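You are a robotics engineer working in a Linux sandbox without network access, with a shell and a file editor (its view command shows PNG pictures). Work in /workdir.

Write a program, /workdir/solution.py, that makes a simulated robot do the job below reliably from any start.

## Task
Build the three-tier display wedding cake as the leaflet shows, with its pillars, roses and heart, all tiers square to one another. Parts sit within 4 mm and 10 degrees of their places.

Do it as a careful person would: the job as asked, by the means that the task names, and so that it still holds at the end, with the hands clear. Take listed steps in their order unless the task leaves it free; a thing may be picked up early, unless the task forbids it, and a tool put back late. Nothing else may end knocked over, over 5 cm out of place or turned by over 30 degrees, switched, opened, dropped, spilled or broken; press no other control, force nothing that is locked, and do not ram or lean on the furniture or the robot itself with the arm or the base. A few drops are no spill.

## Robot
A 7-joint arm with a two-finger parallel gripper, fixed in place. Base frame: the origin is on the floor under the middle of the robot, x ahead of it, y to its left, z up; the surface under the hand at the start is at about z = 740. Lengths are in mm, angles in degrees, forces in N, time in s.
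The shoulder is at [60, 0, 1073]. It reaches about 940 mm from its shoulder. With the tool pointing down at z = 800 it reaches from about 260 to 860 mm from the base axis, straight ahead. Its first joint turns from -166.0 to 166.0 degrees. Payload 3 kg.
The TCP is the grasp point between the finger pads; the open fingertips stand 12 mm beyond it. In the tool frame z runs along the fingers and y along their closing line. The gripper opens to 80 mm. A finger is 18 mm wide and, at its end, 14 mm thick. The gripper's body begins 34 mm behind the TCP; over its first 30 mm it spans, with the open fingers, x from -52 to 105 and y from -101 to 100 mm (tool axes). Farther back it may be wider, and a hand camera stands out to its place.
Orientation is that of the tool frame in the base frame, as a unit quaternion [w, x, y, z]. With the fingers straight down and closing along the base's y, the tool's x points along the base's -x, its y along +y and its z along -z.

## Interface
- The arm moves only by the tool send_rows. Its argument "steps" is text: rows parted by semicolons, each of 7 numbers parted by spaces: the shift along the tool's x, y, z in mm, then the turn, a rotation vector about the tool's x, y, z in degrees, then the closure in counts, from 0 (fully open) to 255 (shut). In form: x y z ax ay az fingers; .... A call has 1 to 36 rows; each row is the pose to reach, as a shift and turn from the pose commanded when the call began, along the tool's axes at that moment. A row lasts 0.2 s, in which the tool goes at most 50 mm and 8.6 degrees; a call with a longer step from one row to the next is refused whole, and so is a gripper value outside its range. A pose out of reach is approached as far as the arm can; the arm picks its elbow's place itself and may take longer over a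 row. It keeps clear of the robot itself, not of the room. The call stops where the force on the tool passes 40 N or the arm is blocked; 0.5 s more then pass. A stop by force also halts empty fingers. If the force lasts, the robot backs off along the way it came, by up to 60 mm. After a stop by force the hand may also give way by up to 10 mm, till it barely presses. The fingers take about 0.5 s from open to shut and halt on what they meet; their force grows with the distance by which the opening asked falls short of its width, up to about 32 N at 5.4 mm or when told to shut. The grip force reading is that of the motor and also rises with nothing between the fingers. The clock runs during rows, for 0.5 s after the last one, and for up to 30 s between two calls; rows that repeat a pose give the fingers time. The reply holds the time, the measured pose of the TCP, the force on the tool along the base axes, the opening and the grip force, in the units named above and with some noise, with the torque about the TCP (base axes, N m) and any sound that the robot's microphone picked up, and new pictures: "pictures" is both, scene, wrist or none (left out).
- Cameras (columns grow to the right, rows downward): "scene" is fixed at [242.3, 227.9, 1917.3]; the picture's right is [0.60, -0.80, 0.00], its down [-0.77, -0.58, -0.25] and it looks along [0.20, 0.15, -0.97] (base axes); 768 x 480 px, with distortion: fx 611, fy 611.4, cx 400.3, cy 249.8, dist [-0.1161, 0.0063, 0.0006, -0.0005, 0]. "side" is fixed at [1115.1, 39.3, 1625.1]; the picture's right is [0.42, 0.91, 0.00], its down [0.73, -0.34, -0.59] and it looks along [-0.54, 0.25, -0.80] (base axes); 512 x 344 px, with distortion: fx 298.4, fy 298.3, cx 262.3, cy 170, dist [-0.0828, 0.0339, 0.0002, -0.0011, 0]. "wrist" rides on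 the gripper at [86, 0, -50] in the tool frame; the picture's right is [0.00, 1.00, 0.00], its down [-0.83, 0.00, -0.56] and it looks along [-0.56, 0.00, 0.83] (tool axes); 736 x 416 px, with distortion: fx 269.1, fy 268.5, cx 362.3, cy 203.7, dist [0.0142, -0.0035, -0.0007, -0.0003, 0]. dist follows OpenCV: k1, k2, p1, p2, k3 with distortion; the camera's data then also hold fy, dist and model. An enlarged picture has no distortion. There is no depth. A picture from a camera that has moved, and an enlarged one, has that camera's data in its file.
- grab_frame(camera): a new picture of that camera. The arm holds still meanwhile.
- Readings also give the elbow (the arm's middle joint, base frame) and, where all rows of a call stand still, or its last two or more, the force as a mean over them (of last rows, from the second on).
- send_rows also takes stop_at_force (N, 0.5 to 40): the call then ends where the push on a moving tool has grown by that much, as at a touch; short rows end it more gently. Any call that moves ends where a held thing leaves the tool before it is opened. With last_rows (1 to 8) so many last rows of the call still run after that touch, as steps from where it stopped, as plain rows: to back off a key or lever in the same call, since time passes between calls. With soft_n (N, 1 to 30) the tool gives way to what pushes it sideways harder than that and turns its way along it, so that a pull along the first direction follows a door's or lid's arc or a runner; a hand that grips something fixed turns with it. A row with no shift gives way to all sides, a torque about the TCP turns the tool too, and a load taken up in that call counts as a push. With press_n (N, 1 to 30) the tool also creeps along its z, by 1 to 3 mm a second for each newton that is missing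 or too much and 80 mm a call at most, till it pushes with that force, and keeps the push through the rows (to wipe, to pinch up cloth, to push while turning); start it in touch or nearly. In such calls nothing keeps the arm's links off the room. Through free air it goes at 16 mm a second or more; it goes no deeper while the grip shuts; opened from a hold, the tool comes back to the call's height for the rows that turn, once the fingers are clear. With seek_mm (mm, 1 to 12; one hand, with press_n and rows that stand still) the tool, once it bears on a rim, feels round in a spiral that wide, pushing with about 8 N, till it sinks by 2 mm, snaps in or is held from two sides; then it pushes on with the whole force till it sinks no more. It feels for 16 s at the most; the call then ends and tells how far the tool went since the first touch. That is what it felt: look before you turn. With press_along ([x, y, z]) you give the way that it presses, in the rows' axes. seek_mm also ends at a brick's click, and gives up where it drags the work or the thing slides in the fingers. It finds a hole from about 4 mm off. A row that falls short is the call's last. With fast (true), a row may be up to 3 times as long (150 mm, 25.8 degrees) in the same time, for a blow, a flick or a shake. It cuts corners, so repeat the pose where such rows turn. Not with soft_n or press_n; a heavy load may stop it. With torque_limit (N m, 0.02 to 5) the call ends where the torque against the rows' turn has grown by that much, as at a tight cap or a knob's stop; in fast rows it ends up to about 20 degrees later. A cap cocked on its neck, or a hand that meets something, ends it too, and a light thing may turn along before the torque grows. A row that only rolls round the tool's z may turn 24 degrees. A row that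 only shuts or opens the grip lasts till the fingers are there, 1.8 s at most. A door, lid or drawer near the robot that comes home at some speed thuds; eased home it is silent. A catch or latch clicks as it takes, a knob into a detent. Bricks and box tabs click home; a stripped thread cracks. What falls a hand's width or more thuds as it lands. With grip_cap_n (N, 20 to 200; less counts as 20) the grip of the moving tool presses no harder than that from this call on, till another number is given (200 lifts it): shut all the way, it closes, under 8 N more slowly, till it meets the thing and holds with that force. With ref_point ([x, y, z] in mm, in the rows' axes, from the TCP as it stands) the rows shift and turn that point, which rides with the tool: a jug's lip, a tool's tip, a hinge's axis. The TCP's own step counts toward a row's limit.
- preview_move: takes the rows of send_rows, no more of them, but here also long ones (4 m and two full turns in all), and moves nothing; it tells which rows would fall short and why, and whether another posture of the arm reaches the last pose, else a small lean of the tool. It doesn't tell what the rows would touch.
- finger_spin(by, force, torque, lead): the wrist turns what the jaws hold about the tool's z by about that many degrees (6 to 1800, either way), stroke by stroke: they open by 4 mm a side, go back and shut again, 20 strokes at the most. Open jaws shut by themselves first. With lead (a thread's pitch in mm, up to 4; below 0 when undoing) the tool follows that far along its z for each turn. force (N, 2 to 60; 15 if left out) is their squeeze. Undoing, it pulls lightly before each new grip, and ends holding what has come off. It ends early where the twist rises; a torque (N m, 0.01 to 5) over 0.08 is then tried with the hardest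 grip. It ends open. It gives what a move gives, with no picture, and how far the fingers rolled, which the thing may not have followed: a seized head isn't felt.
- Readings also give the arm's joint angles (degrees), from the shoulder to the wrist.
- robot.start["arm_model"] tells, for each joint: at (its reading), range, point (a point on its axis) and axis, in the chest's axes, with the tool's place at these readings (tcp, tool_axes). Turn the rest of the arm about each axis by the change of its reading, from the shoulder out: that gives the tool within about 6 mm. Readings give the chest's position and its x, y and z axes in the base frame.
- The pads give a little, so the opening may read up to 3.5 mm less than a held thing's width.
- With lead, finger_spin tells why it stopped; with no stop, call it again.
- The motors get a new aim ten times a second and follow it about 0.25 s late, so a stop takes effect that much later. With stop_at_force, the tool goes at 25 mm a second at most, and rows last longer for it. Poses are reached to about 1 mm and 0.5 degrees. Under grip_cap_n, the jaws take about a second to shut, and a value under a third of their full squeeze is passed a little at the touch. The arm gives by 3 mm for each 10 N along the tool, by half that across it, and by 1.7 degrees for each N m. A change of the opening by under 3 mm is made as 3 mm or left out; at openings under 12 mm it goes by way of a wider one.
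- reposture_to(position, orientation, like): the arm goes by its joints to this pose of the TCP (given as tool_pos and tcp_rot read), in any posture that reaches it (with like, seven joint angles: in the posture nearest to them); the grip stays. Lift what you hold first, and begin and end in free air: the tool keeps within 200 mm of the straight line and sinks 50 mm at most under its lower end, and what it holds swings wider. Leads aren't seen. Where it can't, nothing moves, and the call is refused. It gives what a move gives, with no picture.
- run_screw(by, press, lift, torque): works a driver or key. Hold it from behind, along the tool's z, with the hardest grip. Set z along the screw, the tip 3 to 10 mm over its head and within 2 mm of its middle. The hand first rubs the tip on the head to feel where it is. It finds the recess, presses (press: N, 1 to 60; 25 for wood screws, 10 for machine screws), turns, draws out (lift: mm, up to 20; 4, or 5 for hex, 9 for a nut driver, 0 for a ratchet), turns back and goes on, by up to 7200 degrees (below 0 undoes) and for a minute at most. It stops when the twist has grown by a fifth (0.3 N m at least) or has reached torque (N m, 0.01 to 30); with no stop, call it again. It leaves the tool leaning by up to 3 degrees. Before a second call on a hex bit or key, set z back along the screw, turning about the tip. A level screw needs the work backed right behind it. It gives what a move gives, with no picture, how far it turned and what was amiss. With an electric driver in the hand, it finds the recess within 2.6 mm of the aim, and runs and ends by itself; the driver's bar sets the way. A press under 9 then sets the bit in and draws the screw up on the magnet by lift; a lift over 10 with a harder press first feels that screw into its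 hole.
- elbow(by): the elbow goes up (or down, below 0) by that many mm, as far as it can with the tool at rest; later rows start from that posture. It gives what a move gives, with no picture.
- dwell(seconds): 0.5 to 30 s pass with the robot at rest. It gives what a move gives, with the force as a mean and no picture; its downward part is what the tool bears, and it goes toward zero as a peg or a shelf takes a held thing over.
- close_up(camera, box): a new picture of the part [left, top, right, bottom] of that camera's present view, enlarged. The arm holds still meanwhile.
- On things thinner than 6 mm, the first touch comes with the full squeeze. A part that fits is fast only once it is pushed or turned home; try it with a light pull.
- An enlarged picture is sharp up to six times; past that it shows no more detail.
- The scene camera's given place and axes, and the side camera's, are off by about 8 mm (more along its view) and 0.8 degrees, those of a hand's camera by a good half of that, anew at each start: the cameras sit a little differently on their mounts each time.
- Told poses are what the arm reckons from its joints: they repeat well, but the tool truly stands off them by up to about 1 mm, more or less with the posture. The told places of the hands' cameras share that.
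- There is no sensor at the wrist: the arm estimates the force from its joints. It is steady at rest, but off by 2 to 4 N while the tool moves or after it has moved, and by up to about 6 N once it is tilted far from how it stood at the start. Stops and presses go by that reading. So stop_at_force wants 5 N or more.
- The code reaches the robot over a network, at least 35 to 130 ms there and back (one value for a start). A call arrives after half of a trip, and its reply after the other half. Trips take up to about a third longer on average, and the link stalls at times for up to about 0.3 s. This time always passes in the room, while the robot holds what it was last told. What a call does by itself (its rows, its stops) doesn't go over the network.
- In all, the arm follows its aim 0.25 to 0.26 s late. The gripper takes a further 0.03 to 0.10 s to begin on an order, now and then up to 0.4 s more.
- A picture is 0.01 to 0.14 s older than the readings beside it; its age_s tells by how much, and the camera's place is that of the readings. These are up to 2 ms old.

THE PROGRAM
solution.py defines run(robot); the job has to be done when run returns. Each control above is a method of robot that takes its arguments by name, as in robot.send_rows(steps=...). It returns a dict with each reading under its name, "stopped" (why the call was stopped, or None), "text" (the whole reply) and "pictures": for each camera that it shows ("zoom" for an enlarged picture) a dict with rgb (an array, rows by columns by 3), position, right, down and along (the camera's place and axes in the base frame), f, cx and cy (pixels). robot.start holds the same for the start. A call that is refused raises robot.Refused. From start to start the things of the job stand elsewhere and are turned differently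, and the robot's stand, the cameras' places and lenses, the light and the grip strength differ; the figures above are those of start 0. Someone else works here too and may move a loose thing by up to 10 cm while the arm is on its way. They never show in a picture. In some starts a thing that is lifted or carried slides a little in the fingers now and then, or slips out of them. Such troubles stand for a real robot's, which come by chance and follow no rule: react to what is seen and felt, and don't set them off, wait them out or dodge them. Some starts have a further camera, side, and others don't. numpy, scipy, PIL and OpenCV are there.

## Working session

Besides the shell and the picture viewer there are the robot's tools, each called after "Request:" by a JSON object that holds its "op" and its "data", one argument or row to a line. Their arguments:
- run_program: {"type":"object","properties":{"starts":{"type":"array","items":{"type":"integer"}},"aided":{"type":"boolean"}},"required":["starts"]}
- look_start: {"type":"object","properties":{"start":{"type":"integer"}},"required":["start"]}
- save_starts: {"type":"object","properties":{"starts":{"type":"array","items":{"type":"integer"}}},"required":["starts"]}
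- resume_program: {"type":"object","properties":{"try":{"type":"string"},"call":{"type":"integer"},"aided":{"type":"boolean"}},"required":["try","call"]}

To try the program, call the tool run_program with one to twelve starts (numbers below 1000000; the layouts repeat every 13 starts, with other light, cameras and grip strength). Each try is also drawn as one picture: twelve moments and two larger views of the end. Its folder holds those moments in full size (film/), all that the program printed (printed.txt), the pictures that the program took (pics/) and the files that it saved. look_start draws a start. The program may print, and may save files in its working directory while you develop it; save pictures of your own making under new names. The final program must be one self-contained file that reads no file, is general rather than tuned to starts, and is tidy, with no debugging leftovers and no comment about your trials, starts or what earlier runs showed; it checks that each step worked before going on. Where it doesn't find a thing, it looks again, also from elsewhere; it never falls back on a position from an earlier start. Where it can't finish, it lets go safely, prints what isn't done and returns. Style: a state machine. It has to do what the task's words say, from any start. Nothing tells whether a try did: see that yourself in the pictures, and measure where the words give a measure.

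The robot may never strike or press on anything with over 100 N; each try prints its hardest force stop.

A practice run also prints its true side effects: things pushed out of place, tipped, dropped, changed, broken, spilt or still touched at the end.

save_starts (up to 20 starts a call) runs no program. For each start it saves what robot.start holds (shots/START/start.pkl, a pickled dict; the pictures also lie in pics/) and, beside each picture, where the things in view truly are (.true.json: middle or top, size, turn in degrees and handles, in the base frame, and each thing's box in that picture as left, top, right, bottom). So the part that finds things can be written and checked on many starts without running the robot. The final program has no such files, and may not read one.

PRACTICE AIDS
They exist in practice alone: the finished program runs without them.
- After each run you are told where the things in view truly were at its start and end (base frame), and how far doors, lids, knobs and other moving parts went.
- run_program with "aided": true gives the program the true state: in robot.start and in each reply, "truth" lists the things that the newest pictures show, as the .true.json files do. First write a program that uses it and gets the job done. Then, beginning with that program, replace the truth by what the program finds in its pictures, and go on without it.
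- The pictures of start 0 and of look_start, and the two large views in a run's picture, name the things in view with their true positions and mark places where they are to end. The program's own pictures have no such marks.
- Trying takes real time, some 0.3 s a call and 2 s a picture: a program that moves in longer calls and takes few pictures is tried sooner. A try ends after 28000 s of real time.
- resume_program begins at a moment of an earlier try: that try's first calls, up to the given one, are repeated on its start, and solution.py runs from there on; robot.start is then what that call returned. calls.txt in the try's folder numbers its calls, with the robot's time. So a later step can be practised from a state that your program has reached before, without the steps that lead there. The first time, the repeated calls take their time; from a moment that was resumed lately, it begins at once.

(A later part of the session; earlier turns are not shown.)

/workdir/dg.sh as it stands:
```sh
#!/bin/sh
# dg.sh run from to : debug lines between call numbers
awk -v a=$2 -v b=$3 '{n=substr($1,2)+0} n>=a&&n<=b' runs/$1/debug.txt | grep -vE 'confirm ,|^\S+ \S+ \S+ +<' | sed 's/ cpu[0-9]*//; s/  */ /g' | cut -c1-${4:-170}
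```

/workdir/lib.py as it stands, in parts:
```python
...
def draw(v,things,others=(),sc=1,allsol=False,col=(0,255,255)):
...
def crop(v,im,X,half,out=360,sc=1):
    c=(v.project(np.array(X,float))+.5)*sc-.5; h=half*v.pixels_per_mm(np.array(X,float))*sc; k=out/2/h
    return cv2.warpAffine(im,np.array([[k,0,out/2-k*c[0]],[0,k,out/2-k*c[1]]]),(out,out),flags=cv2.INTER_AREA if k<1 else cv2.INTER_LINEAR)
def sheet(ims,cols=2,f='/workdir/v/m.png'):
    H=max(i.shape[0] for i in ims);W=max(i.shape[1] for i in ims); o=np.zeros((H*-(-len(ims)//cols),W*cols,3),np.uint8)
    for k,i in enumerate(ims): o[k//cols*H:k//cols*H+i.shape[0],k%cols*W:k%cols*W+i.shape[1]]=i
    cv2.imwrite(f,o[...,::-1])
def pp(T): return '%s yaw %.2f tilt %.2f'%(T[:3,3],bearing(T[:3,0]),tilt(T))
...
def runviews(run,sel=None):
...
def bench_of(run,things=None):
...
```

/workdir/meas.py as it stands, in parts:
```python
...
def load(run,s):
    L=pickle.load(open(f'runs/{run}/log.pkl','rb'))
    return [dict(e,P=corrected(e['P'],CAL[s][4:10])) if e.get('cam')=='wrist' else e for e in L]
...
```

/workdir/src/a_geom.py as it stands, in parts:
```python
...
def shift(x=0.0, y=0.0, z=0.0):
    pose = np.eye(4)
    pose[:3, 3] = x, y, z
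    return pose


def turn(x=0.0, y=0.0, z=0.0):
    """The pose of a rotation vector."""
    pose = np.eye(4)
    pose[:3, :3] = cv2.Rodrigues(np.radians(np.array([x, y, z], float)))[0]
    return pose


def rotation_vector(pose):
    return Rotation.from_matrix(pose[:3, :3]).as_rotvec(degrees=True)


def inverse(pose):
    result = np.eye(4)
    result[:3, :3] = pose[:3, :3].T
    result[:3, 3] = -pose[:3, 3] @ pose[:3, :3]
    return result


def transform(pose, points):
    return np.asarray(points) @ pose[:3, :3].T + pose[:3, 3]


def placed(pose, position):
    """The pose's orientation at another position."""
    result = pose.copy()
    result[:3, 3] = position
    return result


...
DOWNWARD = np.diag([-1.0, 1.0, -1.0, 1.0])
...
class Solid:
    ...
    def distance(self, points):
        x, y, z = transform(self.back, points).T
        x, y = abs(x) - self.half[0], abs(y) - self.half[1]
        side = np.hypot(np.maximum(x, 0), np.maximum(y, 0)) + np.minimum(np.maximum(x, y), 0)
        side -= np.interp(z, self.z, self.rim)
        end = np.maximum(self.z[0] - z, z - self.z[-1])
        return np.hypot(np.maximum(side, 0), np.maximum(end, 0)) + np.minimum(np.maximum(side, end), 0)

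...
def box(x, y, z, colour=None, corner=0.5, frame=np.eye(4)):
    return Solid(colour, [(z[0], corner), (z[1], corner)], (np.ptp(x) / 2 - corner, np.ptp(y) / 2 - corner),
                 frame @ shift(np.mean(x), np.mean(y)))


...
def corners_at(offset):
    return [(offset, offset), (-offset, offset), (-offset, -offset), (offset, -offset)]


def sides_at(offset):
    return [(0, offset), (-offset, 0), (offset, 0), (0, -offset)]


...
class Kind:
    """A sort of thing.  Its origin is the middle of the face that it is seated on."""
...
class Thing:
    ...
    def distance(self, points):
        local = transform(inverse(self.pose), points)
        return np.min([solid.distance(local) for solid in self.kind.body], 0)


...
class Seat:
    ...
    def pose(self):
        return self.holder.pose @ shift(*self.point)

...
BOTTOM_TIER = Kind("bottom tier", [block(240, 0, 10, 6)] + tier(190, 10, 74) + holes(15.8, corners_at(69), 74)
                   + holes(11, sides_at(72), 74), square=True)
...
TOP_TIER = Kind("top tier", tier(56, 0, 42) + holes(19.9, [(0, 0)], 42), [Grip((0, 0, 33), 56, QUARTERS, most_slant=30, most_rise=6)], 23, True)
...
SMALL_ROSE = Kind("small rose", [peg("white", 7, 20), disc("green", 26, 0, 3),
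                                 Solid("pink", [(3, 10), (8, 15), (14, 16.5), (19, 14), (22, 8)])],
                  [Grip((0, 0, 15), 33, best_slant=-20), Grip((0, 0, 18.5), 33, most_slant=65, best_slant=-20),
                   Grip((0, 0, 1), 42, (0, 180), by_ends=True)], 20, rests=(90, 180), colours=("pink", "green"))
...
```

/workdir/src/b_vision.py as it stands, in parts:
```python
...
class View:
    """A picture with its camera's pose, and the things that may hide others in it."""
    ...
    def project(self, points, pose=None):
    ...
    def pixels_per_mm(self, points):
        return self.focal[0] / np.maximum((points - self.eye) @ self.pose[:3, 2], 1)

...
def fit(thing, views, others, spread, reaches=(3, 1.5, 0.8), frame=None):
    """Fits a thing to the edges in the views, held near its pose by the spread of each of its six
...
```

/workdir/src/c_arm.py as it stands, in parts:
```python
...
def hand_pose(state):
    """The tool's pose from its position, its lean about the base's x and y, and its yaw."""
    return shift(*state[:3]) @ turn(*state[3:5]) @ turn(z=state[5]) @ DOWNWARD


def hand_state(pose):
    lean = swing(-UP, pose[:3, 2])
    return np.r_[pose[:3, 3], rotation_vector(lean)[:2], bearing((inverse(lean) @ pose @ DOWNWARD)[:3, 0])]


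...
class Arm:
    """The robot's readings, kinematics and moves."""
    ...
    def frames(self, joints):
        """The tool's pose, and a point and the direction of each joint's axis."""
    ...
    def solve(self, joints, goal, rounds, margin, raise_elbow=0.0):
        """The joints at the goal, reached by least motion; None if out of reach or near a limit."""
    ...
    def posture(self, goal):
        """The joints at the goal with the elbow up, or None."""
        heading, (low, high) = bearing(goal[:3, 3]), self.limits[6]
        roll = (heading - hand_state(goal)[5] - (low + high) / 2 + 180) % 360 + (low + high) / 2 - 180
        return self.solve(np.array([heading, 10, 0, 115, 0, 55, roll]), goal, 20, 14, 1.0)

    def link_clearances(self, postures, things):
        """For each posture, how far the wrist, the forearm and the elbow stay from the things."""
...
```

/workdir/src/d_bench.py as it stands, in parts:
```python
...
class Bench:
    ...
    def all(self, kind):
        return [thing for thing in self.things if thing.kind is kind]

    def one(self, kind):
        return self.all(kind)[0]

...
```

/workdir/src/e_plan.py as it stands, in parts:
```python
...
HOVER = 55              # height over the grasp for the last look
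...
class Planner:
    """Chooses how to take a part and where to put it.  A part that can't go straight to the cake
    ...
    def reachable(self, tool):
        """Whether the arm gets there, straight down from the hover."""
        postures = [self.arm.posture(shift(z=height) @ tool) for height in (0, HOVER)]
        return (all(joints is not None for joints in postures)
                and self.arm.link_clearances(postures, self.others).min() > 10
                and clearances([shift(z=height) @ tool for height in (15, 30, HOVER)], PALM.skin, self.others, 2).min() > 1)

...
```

View /workdir/runs/013_start4/film.png

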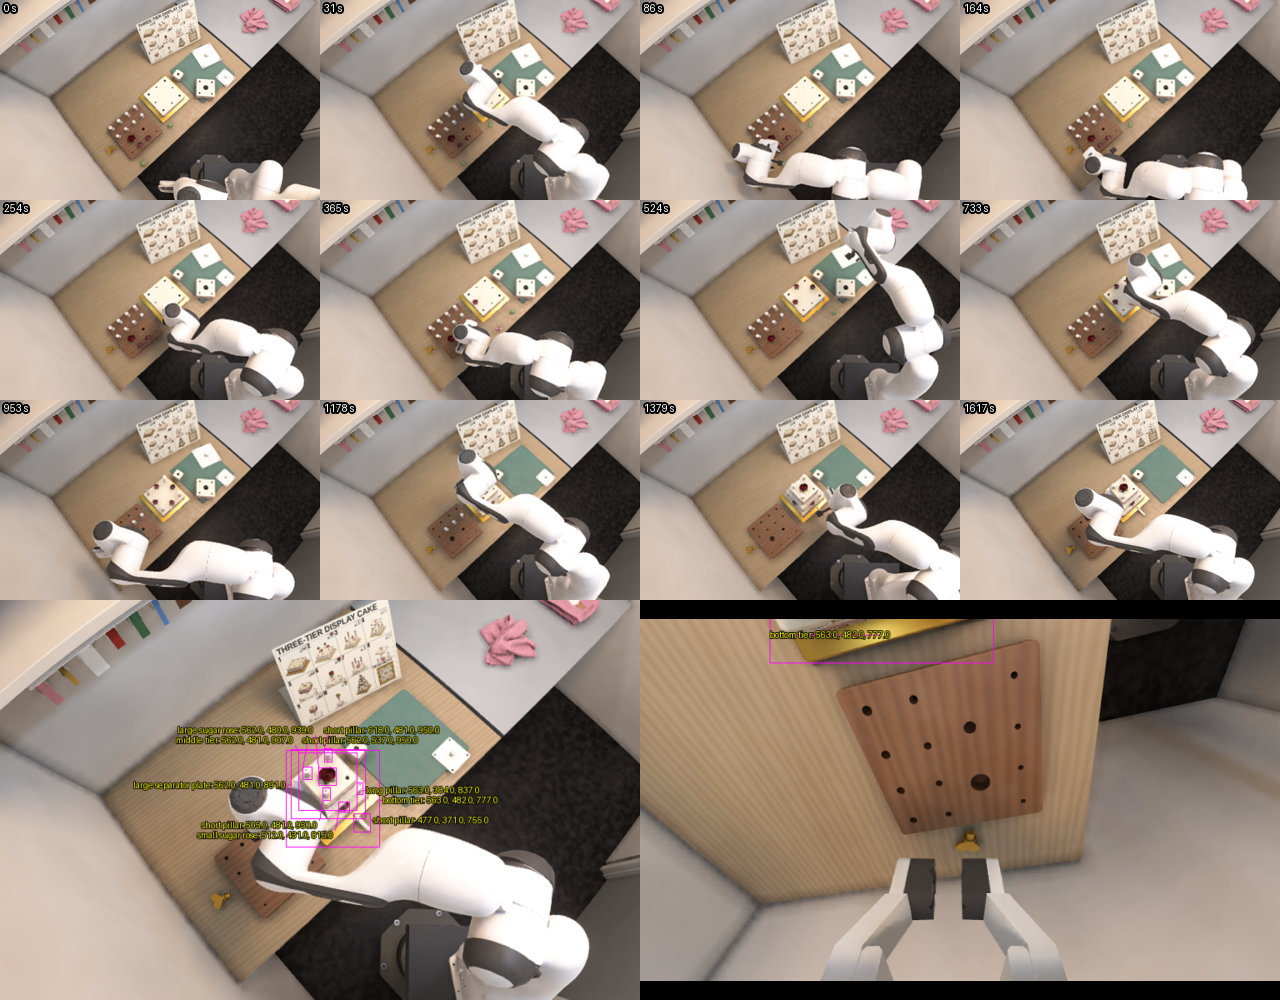

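```bash
cd /workdir; cat > t.py <<'E'
from lib import *
run='013_start1'
V,LOG=runviews(run,range(0,12))
for v in V: print(v.index,v.tag,hand_state(v.e['tool']),v.focal,[t.kind.name for t in v.things])
print(LOG['cal'][0],LOG['cal'][2][:3,3],rotation_vector(LOG['cal'][2]))
cake=[t for t in V[-1].things if t.kind is BOTTOM_TIER][0]
print(pp(cake.pose))
ims=[]
for v in V[3:8]:
    p,s=fit(cake,[v],[],(6,6,10,2,2,2),(1.5,.8)); m=inverse(cake.pose)@p
    print(s,m[:3,3],rotation_vector(m))
    ims.append(draw(v,[cake]))
sheet(ims,2)
E
python3 t.py; ls shots/1; python3 -c "
import json;print([ (t['name'],t.get('middle'),t.get('turn')) for t in json.load(open('shots/1/pics/000_scene.true.json')) if 'bottom' in t['name']])" 2>&1 | tail -1
```

```text
0 survey [ 673.     71.1  1075.     -1.74   14.75    6.36] [269.1 268.5] ['table', 'walls']
1 survey [ 447.1   282.3  1076.1    -7.82   12.56   32.3 ] [269.1 268.5] ['table', 'walls']
2 survey [ 238.    498.9  1076.2   -13.69    6.56   64.78] [269.1 268.5] ['table', 'walls']
3 survey [520.1  324.3  956.4  -15.86  25.23  32.22] [363. 363.] ['table', 'walls', 'bottom tier']
4 survey [486.9  311.6  960.4   12.37   8.13 -57.88] [370.5 370.5] ['table', 'walls', 'bottom tier']
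5 survey [406.6  253.7  957.4    8.1  -12.87  31.86] [533.8 533.8] ['table', 'walls', 'bottom tier']
6 survey [492.1  308.9  942.1  -14.95  -0.32  92.45] [269.1 268.5] ['table', 'walls', 'bottom tier']
7 survey [ 540.4   311.2   962.4    -0.11   -0.35 -178.17] [336.5 336.5] ['table', 'walls', 'bottom tier']
8 survey [ 769.5    62.5  1073.7   -13.9     5.33   69.46] [269.1 268.5] ['table', 'walls', 'bottom tier']
9 survey [ 561.3   300.1  1076.2   -14.93   -0.97   93.68] [269.1 268.5] ['table', 'walls', 'bottom tier']
10 survey [ 356.2   553.1  1075.4   -12.53   -7.82  122.63] [269.1 268.5] ['table', 'walls', 'bottom tier']
11 survey [284.8  540.2  954.1  -26.79  13.92  62.11] [314.6 314.6] ['table', 'walls', 'bottom tier', 'leaflet', 'rack', 'large plate', 'middle tier', 'small plate', 'top tier']
[ 0.1   1.06 -0.37] [ 4.61  3.14 -3.7 ] [-0.29 -0.22  0.44]
[491.47 314.19 740.42] yaw -46.42 tilt 0.01
0.7892030848329049 [ 0.88 -0.38 -0.1 ] [-0.41 -0.73  0.04]
0.8401015228426396 [-0.01 -0.65 -0.3 ] [-0.5   0.03 -0.14]
0.9467005076142132 [-0.51  0.01  0.09] [-0.06 -0.16 -0.3 ]
0.565989847715736 [ 0.55 -0.17  0.3 ] [-0.24 -0.28  0.16]
0.8096446700507615 [0.22 0.27 0.42] [ 0.21  0.05 -0.17]
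pics
start.pkl
TypeError: string indices must be integers, not 'str'
```

View /workdir/v/m.png

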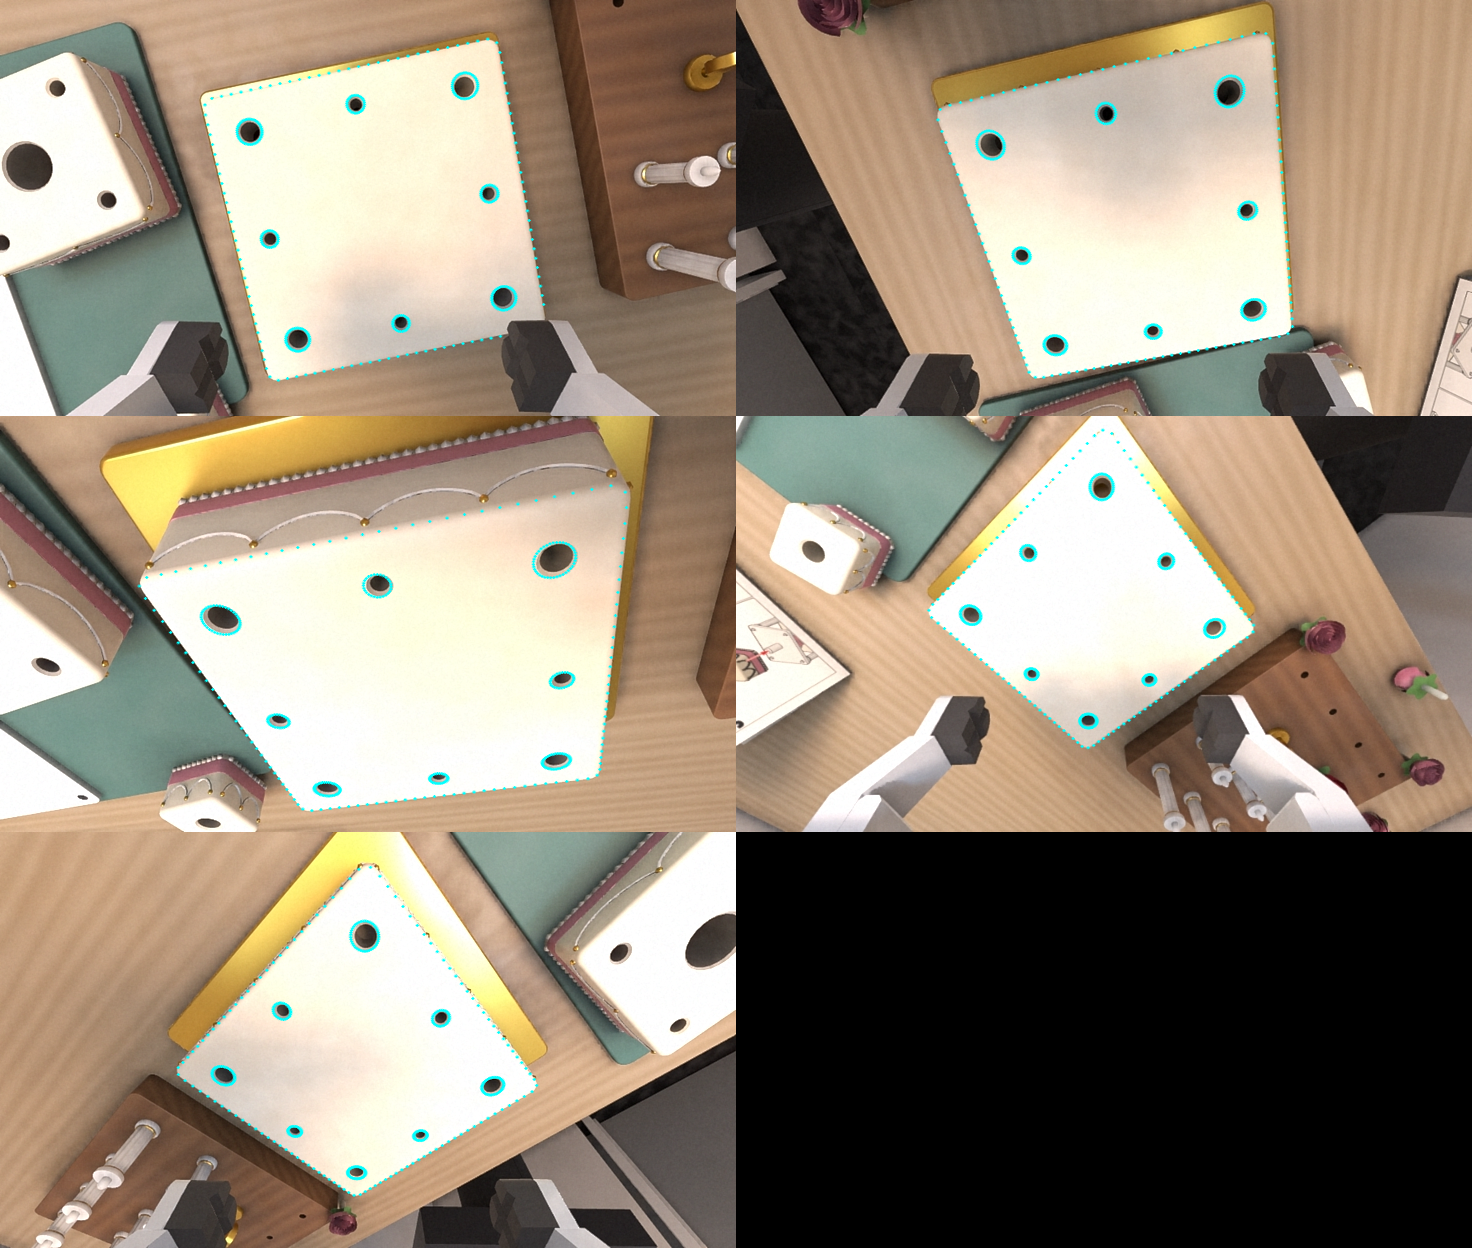

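```bash
cd /workdir; cat > t.py <<'E'
from lib import *
def pads(opening):
    near=opening/2
    return Kind('pads',[box((-8.8,8.8),(near,near+8.3),(-6,9.5),'dark',frame=s) for s in (turn(),turn(z=180))])
HOLES=Kind('h',[s for s in BOTTOM_TIER.solids if s.colour!='white'])
marks = np.array([(x, y, 74.0) for x, y in corners_at(69) + sides_at(72)])
def cal(views,cake,offset,err,kind,rounds=3,prior=(6,6,10,2,2,2)):
    pose0=cake.pose
    for _ in range(rounds):
        seen=[]
        for v in views:
            v.pose=shift(*-offset)@v.told@err
            p,s=fit(Thing(kind,pose0),[v],[],prior,(1.5,.8,.5))
            if s>.4: seen.append((v,v.project(transform(p,marks))))
        def unpack(x): return shift(*x[:3])@turn(z=x[3])@placed(pose0,0),shift(*x[4:7])@turn(*x[7:])
        def misses(x):
            p,e=unpack(x); P=transform(p,marks)
            return np.concatenate([((v.project(P,shift(*-offset)@v.told@e)-px)/v.pixels_per_mm(P)[:,None]).ravel() for v,px in seen])
        r=least_squares(misses,np.r_[pose0[:3,3],np.zeros(7)],loss='soft_l1',f_scale=.3)
        pose0,err=unpack(r.x)
    return pose0,err,np.median(abs(r.fun))
def fing(V,offset,err):
    out=[]
    for v in V:
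        if v.lens is None: continue
        v.pose=shift(*-offset)@v.told@err; h=v.hand; v.hand=None; T=v.e['tool']
        p,s=fit(Thing(pads(v.e['opening']),T),[v],[],(3,3,3,.01,.01,.01),(3,1.5,.8,.5),T); v.hand=h
        out.append(np.r_[(inverse(T)@p)[:3,3],s])
    return np.median(out,0),np.std(out,0)[:3]
for run in sorted(os.path.basename(d) for d in glob.glob('runs/011_*')+glob.glob('runs/012_*')+glob.glob('runs/013_*')):
    V,LOG=runviews(run,range(0,12)); off,_,err=LOG['cal']
    cake=[t for t in V[-1].things if t.kind is BOTTOM_TIER][0]
    cv=[v for v in V if len(v.things)==3][:5]
    a=fing(V,off,err)
    p,e,m=cal(cv,cake,off,err,HOLES); b=fing(V,off,e)
    print(run,a[0],a[1],'|',b[0],'med %.2f'%m,(p-cake.pose)[:3,3],p[2,3].round(1))
E
python3 t.py
```

```text
011_start0 [-0.02 -0.48 -0.11  0.55] [0.22 0.2  0.21] | [ 0.2  -0.26  0.29  0.62] med 0.08 [-0.04  0.08 -0.12] 740.0
011_start1 [0.3  0.51 0.22 0.62] [0.14 0.13 0.2 ] | [0.83 0.48 0.41 0.62] med 0.08 [-0.11  0.19 -0.18] 739.8Traceback (most recent call last):
  File "/workdir/t.py", line 35, in <module>
    p,e,m=cal(cv,cake,off,err,HOLES); b=fing(V,off,e)
          ~~~^^^^^^^^^^^^^^^^^^^^^^^
  File "/workdir/t.py", line 19, in cal
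    r=least_squares(misses,np.r_[pose0[:3,3],np.zeros(7)],loss='soft_l1',f_scale=.3)
    return func(*args, **kwargs)
    vector_fun = VectorFunction(
        fun_wrapped,
    ...<6 lines>...
        workers=workers
    )
    self._update_fun()
    ~~~~~~~~~~~~~~~~^^
    self.f = self.fun_wrapped(xp_copy(self.x))
             ~~~~~~~~~~~~~~~~^^^^^^^^^^^^^^^^^
    return np.atleast_1d(self.fun(x))
                         ~~~~~~~~^^^
    return self.f(x, *self.args, **self.kwargs)
           ~~~~~~^^^^^^^^^^^^^^^^^^^^^^^^^^^^^^
  File "/workdir/t.py", line 18, in misses
    return np.concatenate([((v.project(P,shift(*-offset)@v.told@e)-px)/v.pixels_per_mm(P)[:,None]).ravel() for v,px in seen])
           ~~~~~~~~~~~~~~^^^^^^^^^^^^^^^^^^^^^^^^^^^^^^^^^^^^^^^^^^^^^^^^^^^^^^^^^^^^^^^^^^^^^^^^^^^^^^^^^^^^^^^^^^^^^^^^^^^^
ValueError: need at least one array to concatenate
```

```bash
cd /workdir; sed -i "s/    cv=\[v for v in V if len(v.things)==3\]\[:5\]/    cv=[v for v in V if len(v.things)==3][:5]\n    if len(cv)<5: print(run,len(V),[len(v.things) for v in V]); continue/" t.py; python3 t.py 2>&1 | tail -18
```

```text
        workers=workers
    )
    self._update_fun()
    ~~~~~~~~~~~~~~~~^^
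    self.f = self.fun_wrapped(xp_copy(self.x))
             ~~~~~~~~~~~~~~~~^^^^^^^^^^^^^^^^^
    return np.atleast_1d(self.fun(x))
                         ~~~~~~~~^^^
    return self.f(x, *self.args, **self.kwargs)
           ~~~~~~^^^^^^^^^^^^^^^^^^^^^^^^^^^^^^
  File "/workdir/t.py", line 18, in misses
    return np.concatenate([((v.project(P,shift(*-offset)@v.told@e)-px)/v.pixels_per_mm(P)[:,None]).ravel() for v,px in seen])
           ~~~~~~~~~~~~~~^^^^^^^^^^^^^^^^^^^^^^^^^^^^^^^^^^^^^^^^^^^^^^^^^^^^^^^^^^^^^^^^^^^^^^^^^^^^^^^^^^^^^^^^^^^^^^^^^^^^
ValueError: need at least one array to concatenate
```

```bash
cd /workdir; sed -i "s/    p,e,m=cal(cv,cake,off,err,HOLES); b=fing(V,off,e)/    try: p,e,m=cal(cv,cake,off,err,HOLES); b=fing(V,off,e)\n    except ValueError: print(run,'fail',a,pp(cake.pose),err[:3,3]); continue/" t.py; python3 t.py 2>&1 | tail -18
```

```text
011_start0 [-0.02 -0.48 -0.11  0.55] [0.22 0.2  0.21] | [ 0.2  -0.26  0.29  0.62] med 0.08 [-0.04  0.08 -0.12] 740.0
011_start1 [0.3  0.51 0.22 0.62] [0.14 0.13 0.2 ] | [0.83 0.48 0.41 0.62] med 0.08 [-0.11  0.19 -0.18] 739.8
011_start10 fail (array([ 1.57,  0.28, -1.5 ,  0.26]), array([1.32, 0.58, 0.97])) [528.09 437.61 737.65] yaw -47.87 tilt 0.02 [0. 0. 0.]
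011_start11 [ 0.38 -0.29 -0.25  0.57] [0.27 0.16 0.08] | [ 0.77 -0.03 -0.03  0.6 ] med 0.11 [-0.08  0.08 -0.  ] 740.6
011_start12 [ 0.01 -0.03 -0.26  0.55] [0.18 0.22 0.08] | [0.45 0.04 0.08 0.56] med 0.09 [-0.05  0.07 -0.07] 741.2
011_start2 [0.27 0.08 0.54 0.61] [0.29 0.22 0.15] | [0.62 0.18 0.88 0.62] med 0.14 [-0.04  0.03 -0.13] 740.8
011_start4 [ 0.19  0.05 -0.31  0.59] [0.13 0.18 0.1 ] | [0.63 0.12 0.62 0.59] med 0.09 [-0.06  0.13 -0.74] 740.1
011_start5 [0.25 0.14 0.29 0.54] [0.12 0.11 0.08] | [0.98 0.13 0.17 0.54] med 0.10 [-0.09  0.24  0.19] 740.3
011_start6 [ 0.01 -0.95 -0.28  0.58] [0.13 0.19 0.19] | [ 0.07 -0.66 -0.07  0.6 ] med 0.12 [-0.07  0.02 -0.14] 740.2
011_start7 [ 0.14 -0.3   0.46  0.57] [0.26 0.18 0.14] | [0.81 0.03 0.83 0.6 ] med 0.14 [-0.18  0.25 -0.12] 740.3
011_start8 [-0.11 -0.28  0.65  0.6 ] [0.1  0.23 0.11] | [ 0.45 -0.07  0.74  0.6 ] med 0.11 [-0.    0.12  0.14] 740.0
011_start9 [ 0.41 -0.26  0.17  0.52] [0.39 0.18 0.16] | [ 0.79 -0.17  0.28  0.51] med 0.09 [-0.03  0.15  0.1 ] 740.6
012_start3 [ 0.09 -0.09  0.33  0.62] [0.09 0.14 0.14] | [0.15 0.13 0.69 0.63] med 0.09 [-0.09  0.09 -0.24] 740.0
013_start0 [ 0.25 -0.11 -0.4   0.63] [0.12 0.22 0.31] | [ 0.41 -0.   -0.06  0.64] med 0.07 [-0.04  0.06 -0.1 ] 740.6
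013_start1 [ 0.12  1.23 -0.23  0.61] [0.22 0.18 0.19] | [0.98 0.84 0.08 0.62] med 0.17 [-0.27  0.23 -0.23] 740.2
013_start2 [0.11 0.27 0.25 0.61] [0.17 0.18 0.11] | [0.44 0.39 0.51 0.61] med 0.14 [-0.03  0.01 -0.08] 741.0
013_start4 [ 0.23  0.35 -0.39  0.59] [0.17 0.18 0.08] | [0.6  0.23 0.55 0.6 ] med 0.06 [-0.12  0.12 -0.79] 740.3
```

```bash
cd /workdir; ./dg.sh 013_start1 128 180 170; cat > t.py <<'E'
from lib import *
V,LOG=runviews('013_start1',range(47,58))
ims=[]
for v in V:
    print(v.index,v.tag,v.focal[0],hand_state(v.e['tool']))
    ims.append(cv2.resize(v.rgb,None,fx=.6,fy=.6,interpolation=cv2.INTER_AREA))
sheet(ims[:9],3)
E
python3 t.py
```

```text
[129 v45] STOP send_rows stopped in row 3: the force on the tool changed by as much as was aske [453.8, 95.8, 760.7] [0.1, 0.6, 3.3]
[129 v45] left -5.3 [-0.14 0.1 -5.3 ] [0.1 0.6 3.3] 32.2
[129 v45] == release 
[131 v45] == verify 
[137 v48] fit small rose [v45, v46, v47] share 0.83 d [ 0.44 -0.89 -0.29] [-0.39 2.71 -1.21]
[137 v48] fit small rose [v45, v46, v47] share 0.84 d [0.14 0.01 0.08] [ 0.1 -0.07 -0.16]
[137 v48] locate , <small rose [452.91 97.65 762.38] yaw -150.1 tilt 179.9> -> True
[137 v48] == choose 
[137 v48] == locate <small rose [270.63 335.62 772.52] yaw -47.9 tilt 19.7>
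[143 v51] fit small rose [v48, v49, v50] share 0.93 d [-0.17 0.05 -0.11] [-0.45 0.8 0.37]
[143 v51] fit small rose [v48, v49, v50] share 0.94 d [ 0.07 -0.02 -0.07] [-0.04 0.28 -0.21]
[143 v51] locate , <small rose [270.63 335.62 772.52] yaw -47.9 tilt 19.7> -> True
[143 v51] pick [275.18 331.46 789.8 -0.01 -0.01 -41.6 ] cost 0.4 grip (0, 0, 18.5)
[143 v51] == approach 
[146 v52] fit small rose [v51] share 0.91 d [ 0.57 -0.38 0.08] [0.13 0.18 0.03]
[146 v52] == grasp 
[153 v52] opening 32.2 hold [ 6.27 0.02 17.22] [-0.34 -0. -0.94]
[153 v52] == lift 
[155 v53] fit small rose [v52] hand share 0.82 d [0.07 1.49 0.49] [-0.49 -0.06 0.16]
[155 v53] == carry 
[156 v53] placing [439.92 263.19 833.23 9.07 -17.76 28.68] cost 0.5 seat(bottom tier,(0, -72, 74))
[156 v53] == set_down 
[158 v55] fit small rose [v53] hand share 0.83 d [-0.02 1.46 -0.08] [-0.58 -0.42 0.21]
[158 v55] fit bottom tier [v53, v54] share 0.94 d [-0.47 0.94 -0.32] [-0.11 -0.05 -0.32]
[164 v55] STOP send_rows stopped in row 4: the force on the tool changed by as much as was aske [439.1, 264.8, 851.7] [-0.2, -0.7, 0.4]
[167 v57] fit small rose [v55] hand share 0.84 d [0. 1.48 0.13] [-0.46 -0.3 0.16]
[167 v57] fit bottom tier [v55, v56] share 0.92 d [0.03 0.01 0.17] [-0.02 -0.08 0. ]
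[173 v57] STOP send_rows stopped in row 5: the force on the tool changed by as much as was aske [438.9, 264.1, 851.7] [-0.2, -0.1, 1.5]
[176 v59] fit small rose [v57] hand share 0.82 d [-0.04 1.43 -0.16] [-0.46 -0.47 0.16]
[176 v59] fit bottom tier [v57, v58] share 0.91 d [-0.09 0.02 -0.07] [-0. 0.01 -0.04]
47 verify 963.7 [448.9   85.5  857.1    0.25   0.04  72.02]
48 locate 963.7 [293.   362.5  861.3  -23.53  18.62  51.54]
49 locate 939.2 [258.5  337.   869.1   -0.1    0.24  -9.06]
50 locate 980.2 [275.5  323.2  868.8    0.41  -0.42 111.03]
51 approach 1163.4 [275.   331.6  844.5   -0.62  -0.01 -41.69]
52 lift 722.7 [275.9  331.1  829.3    0.08   0.21 -41.58]
53 set_down 547.1 [439.8  263.1  868.1    8.83 -17.85  28.58]
54 set_down 269.1 [439.8  263.1  868.1    8.83 -17.85  28.58]
55 set_down 547.3 [439.   264.1  865.     8.59 -17.29  28.78]
56 set_down 269.1 [439.   264.1  865.     8.59 -17.29  28.78]
57 set_down 547.1 [438.4  264.7  864.4    8.97 -17.79  28.81]
```

View /workdir/v/m.png

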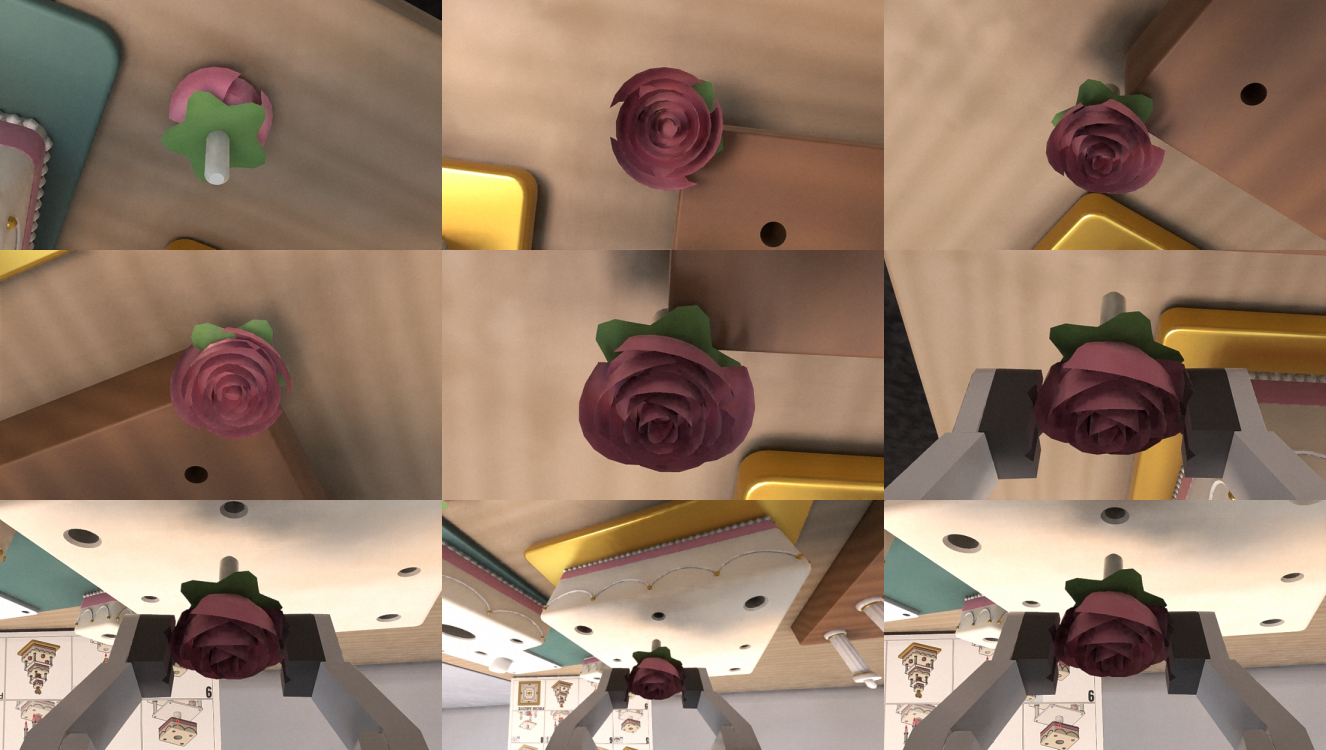

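```bash
cd /workdir; cat > t.py <<'E'
from lib import *
V,LOG=runviews('013_start1',[51,52,53])
ims=[]
rose=[t for t in V[0].things if t.kind is SMALL_ROSE and abs(t.pose[0,3]-270)<5][0]
ims.append(crop(V[0],draw(V[0],[rose]),rose.middle,35,420))
T=V[1].e['tool']; g=hand_pose(np.array([275.6,331.1,789.8,0,0,-41.6])); hold=inverse(g)@rose.pose
print(hold)
for v in V[1:]:
    T=v.e['tool']
    for sw in (0,-12,12,-25,25,-37):
        p,s=fit(Thing(SMALL_ROSE,T@turn(y=sw)@hold),[v],[],(.4,1,1,1,2,1),(5,3,1.5,.8),T)
        h=inverse(T)@p; print(v.index,sw,'%.2f'%s,h[:3,3],h[:3,2],transform(h,(0,0,-20)))
        if sw in (0,-12,12,-25) and v.index==52 or sw==0: ims.append(crop(v,draw(v,[Thing(SMALL_ROSE,p)]),transform(p,(0,0,0)),30,420))
sheet(ims,3)
E
python3 t.py
```

```text
[[-0.93 -0.1  -0.34  6.88]
 [-0.1   0.99  0.   -0.01]
 [ 0.34  0.03 -0.94 17.38]
 [ 0.    0.    0.    1.  ]]
52 0 0.82 [ 6.89  1.72 17.45] [-0.34 -0.01 -0.94] [13.71  1.9  36.25]
52 -12 0.99 [ 2.16  1.62 19.28] [-0.09 -0.02 -1.  ] [ 3.97  1.99 39.19]
52 12 0.81 [10.43  1.57 15.24] [-0.54 -0.01 -0.84] [21.16  1.76 32.12]
52 -25 0.88 [-0.23  0.85 20.18] [ 0.05 -0.01 -1.  ] [-1.18  0.97 40.15]
52 25 0.82 [13.41  1.6  13.39] [-0.7  -0.01 -0.72] [27.32  1.81 27.75]
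52 -37 0.76 [-4.71  0.74 18.55] [ 0.28  0.   -0.96] [-10.35   0.72  37.74]
53 0 0.81 [ 6.71  1.67 16.94] [-0.34 -0.01 -0.94] [13.44  1.83 35.78]
53 -12 1.00 [ 1.96  1.65 18.87] [-0.08 -0.02 -1.  ] [ 3.65  1.99 38.79]
53 12 0.80 [10.2   1.62 14.71] [-0.53 -0.01 -0.85] [20.79  1.82 31.68]
53 -25 0.96 [ 0.05  1.42 19.74] [ 0.03 -0.01 -1.  ] [-0.6   1.72 39.73]
53 25 0.82 [13.43  1.6  12.86] [-0.7  -0.01 -0.71] [27.42  1.76 27.15]
53 -37 0.80 [-4.08  0.28 18.67] [ 0.25  0.01 -0.97] [-9.07  0.03 38.04]
```

View /workdir/v/m.png

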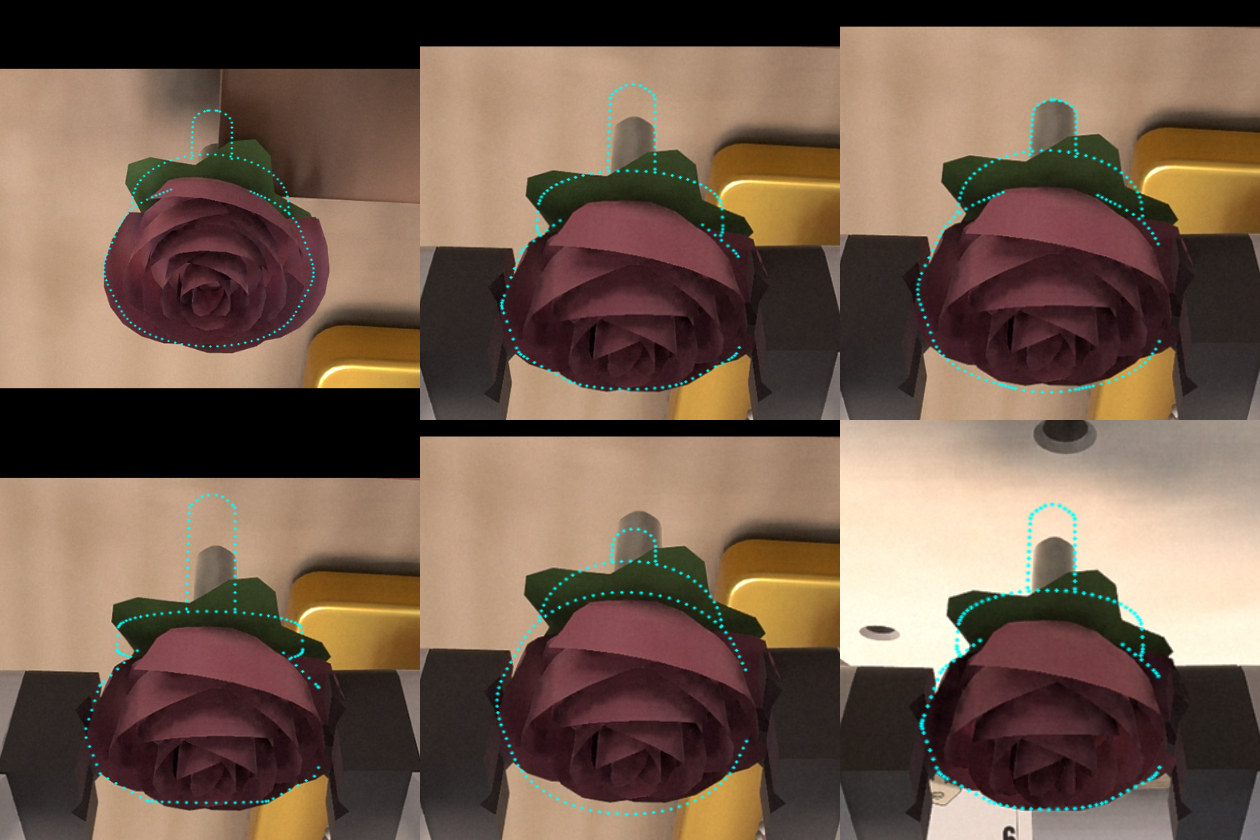

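```bash
cd /workdir; cat > t.py <<'E'
from lib import *
b=bench_of('013_start2'); t=b.one(TOP_TIER); P=Planner(b,t); arm=b.arm
print(len(P.seats))
picks=P.picks(t.pose); print(len(picks))
for p in picks:
    if abs(p.tool[2,3]-774.2)<1:
        js=[arm.posture(shift(z=h)@p.tool) for h in (0,HOVER)]
        if any(j is not None for j in js): print(hand_state(p.tool),'%.1f'%p.cost,js[0],js[1],P.reachable(p.tool), arm.link_clearances(js,P.others) if all(j is not None for j in js) else '')
for sl in (0,10,20,30,40,50):
    g=t.pose@shift(0,0,33)@turn(z=90)@DOWNWARD@turn(y=sl); h=np.array([25,50,0,60,0,100,0.])
    print(sl,hand_state(g),arm.solve(h,g,50,-20,1.))
E
python3 t.py
```

```text
1
51
[808.23 378.87 774.19  10.49 -10.89  43.89] 0.4 [ 25.84  75.88   0.83  43.67   5.3   46.17 -21.19] [ 25.85  68.13   0.64  49.76   5.42  47.82 -21.02] False [-4.42 12.2 ]
[808.23 378.87 774.19  13.96 -14.49  43.89] 0.5 [ 25.38  71.82   1.55  53.16   8.05  36.13 -24.02] [ 25.21  64.27   1.66  58.78   7.64  38.04 -23.5 ] False [-5.7   6.45]
[808.23 378.87 774.19  17.43 -18.1   43.89] 0.6 [ 24.64  69.61   2.93  59.43  11.18  27.54 -27.68] [ 24.47  62.25   2.9   64.62  10.66  29.68 -26.84] False [-18.24  -0.37]
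[808.23 378.87 774.19  20.89 -21.7   43.89] 1.1 [ 23.32  68.54   5.4   63.8   14.37  19.8  -32.23] [ 23.87  61.16   4.15  68.83  15.43  22.14 -31.82] False [-31.    -8.15]
0 [808.23 378.87 774.19   0.09  -0.08  43.89] None
10 [808.23 378.87 774.19  -6.84   7.13  43.89] None
20 [808.23 378.87 774.19 -13.77  14.33  43.89] None
30 [808.23 378.87 774.19 -20.7   21.54  43.89] None
40 [808.23 378.87 774.19 -27.64  28.75  43.89] None
50 [808.23 378.87 774.19 -34.57  35.95  43.9 ] None
```

```bash
cd /workdir; cat > t.py <<'E'
from lib import *
b=bench_of('013_start2'); t=b.one(TOP_TIER); arm=b.arm
for j in ([25.84,75.88,0.83,43.67,5.3,46.17,-21.19],[25.38,71.82,1.55,53.16,8.05,36.13,-24.02]):
    pose,points,axes=arm.frames(np.array(j))
    C=np.array([*transform(pose, [(0, 0, -200), (0, 0, -245)]), *np.linspace(points[5], points[3], 4)])
    D=np.array([t.distance(C) for t in b.things]); print(C,[b.things[i].kind.name for i in D.argmin(0)],D.min(0),axes[5])
print(arm.points,arm.axes,arm.zero)
ims=[]
for n,cam in ((0,'scene'),(0,'side'),(2,'scene'),(4,'scene'),(5,'scene'),(7,'scene'),(1,'side'),(3,'side'),(6,'side'),(8,'side')):
    class R: start=pickle.load(open(f'shots/{n}/start.pkl','rb'))
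    if cam not in R.start['pictures']: continue
    a=Arm(R); v=View(R.start['pictures'][cam]); im=v.rgb.copy()
    pose,points,axes=a.frames(a.joints)
    C=np.array([*transform(pose, [(0, 0, -200), (0, 0, -245)]), *np.linspace(points[5], points[3], 4)])
    ims.append((v,C,a,points,axes))
out=[]
for v,C,a,points,axes in ims[:6]:
    im=cv2.resize(v.rgb,None,fx=2,fy=2)
    for c,r in zip(C,a.LINK_RADII):
        cv2.circle(im,tuple(np.int32(2*v.project(c))),int(2*r*v.pixels_per_mm(c)),(255,0,0),1)
    cv2.line(im,tuple(np.int32(2*v.project(points[5]))),tuple(np.int32(2*v.project(points[5]+100*axes[5]))),(0,255,0),2)
    out.append(crop(v,im,C[3],330,440,2))
sheet(out,3)
E
python3 t.py
```

```text
[[ 769.85  342.62  967.36]
 [ 761.4   334.47 1010.8 ]
 [ 689.36  309.33  952.72]
 [ 577.37  253.99  991.92]
 [ 465.38  198.65 1031.12]
 [ 353.39  143.31 1070.32]] ['large plate', 'small plate', 'large plate', 'small plate', 'small plate', 'small plate'] [155.74 162.25 111.01  90.6  181.65 298.93] [-0.4   0.91  0.09]
[[ 758.52  331.23  962.09]
 [ 747.36  320.48 1004.34]
 [ 677.5   303.05  941.  ]
 [ 569.51  249.24  991.82]
 [ 461.52  195.43 1042.64]
 [ 353.53  141.62 1093.47]] ['large plate', 'small plate', 'large plate', 'small plate', 'small plate', 'small plate'] [151.03 157.74  99.36  94.79 189.44 307.43] [-0.36  0.92  0.14]
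[[  60.    -0.1 1073.2]
 [  60.    -0.1 1073.2]
 [-117.8  -60.8 1327.3]
 [ -55.7  -37.5 1376.3]
 [ 308.5   93.6 1309.7]
 [ 308.5   93.6 1309.7]
 [ 391.4  123.2 1202.7]] [[ 0.    0.    1.  ]
 [-0.32  0.95  0.  ]
 [-0.56 -0.19  0.8 ]
 [-0.34  0.94 -0.01]
 [ 0.87  0.31 -0.37]
 [-0.34  0.94  0.  ]
 [-0.    0.   -1.  ]] [ 18.84 -36.48   1.36 148.36   0.91  68.11  19.56]
```

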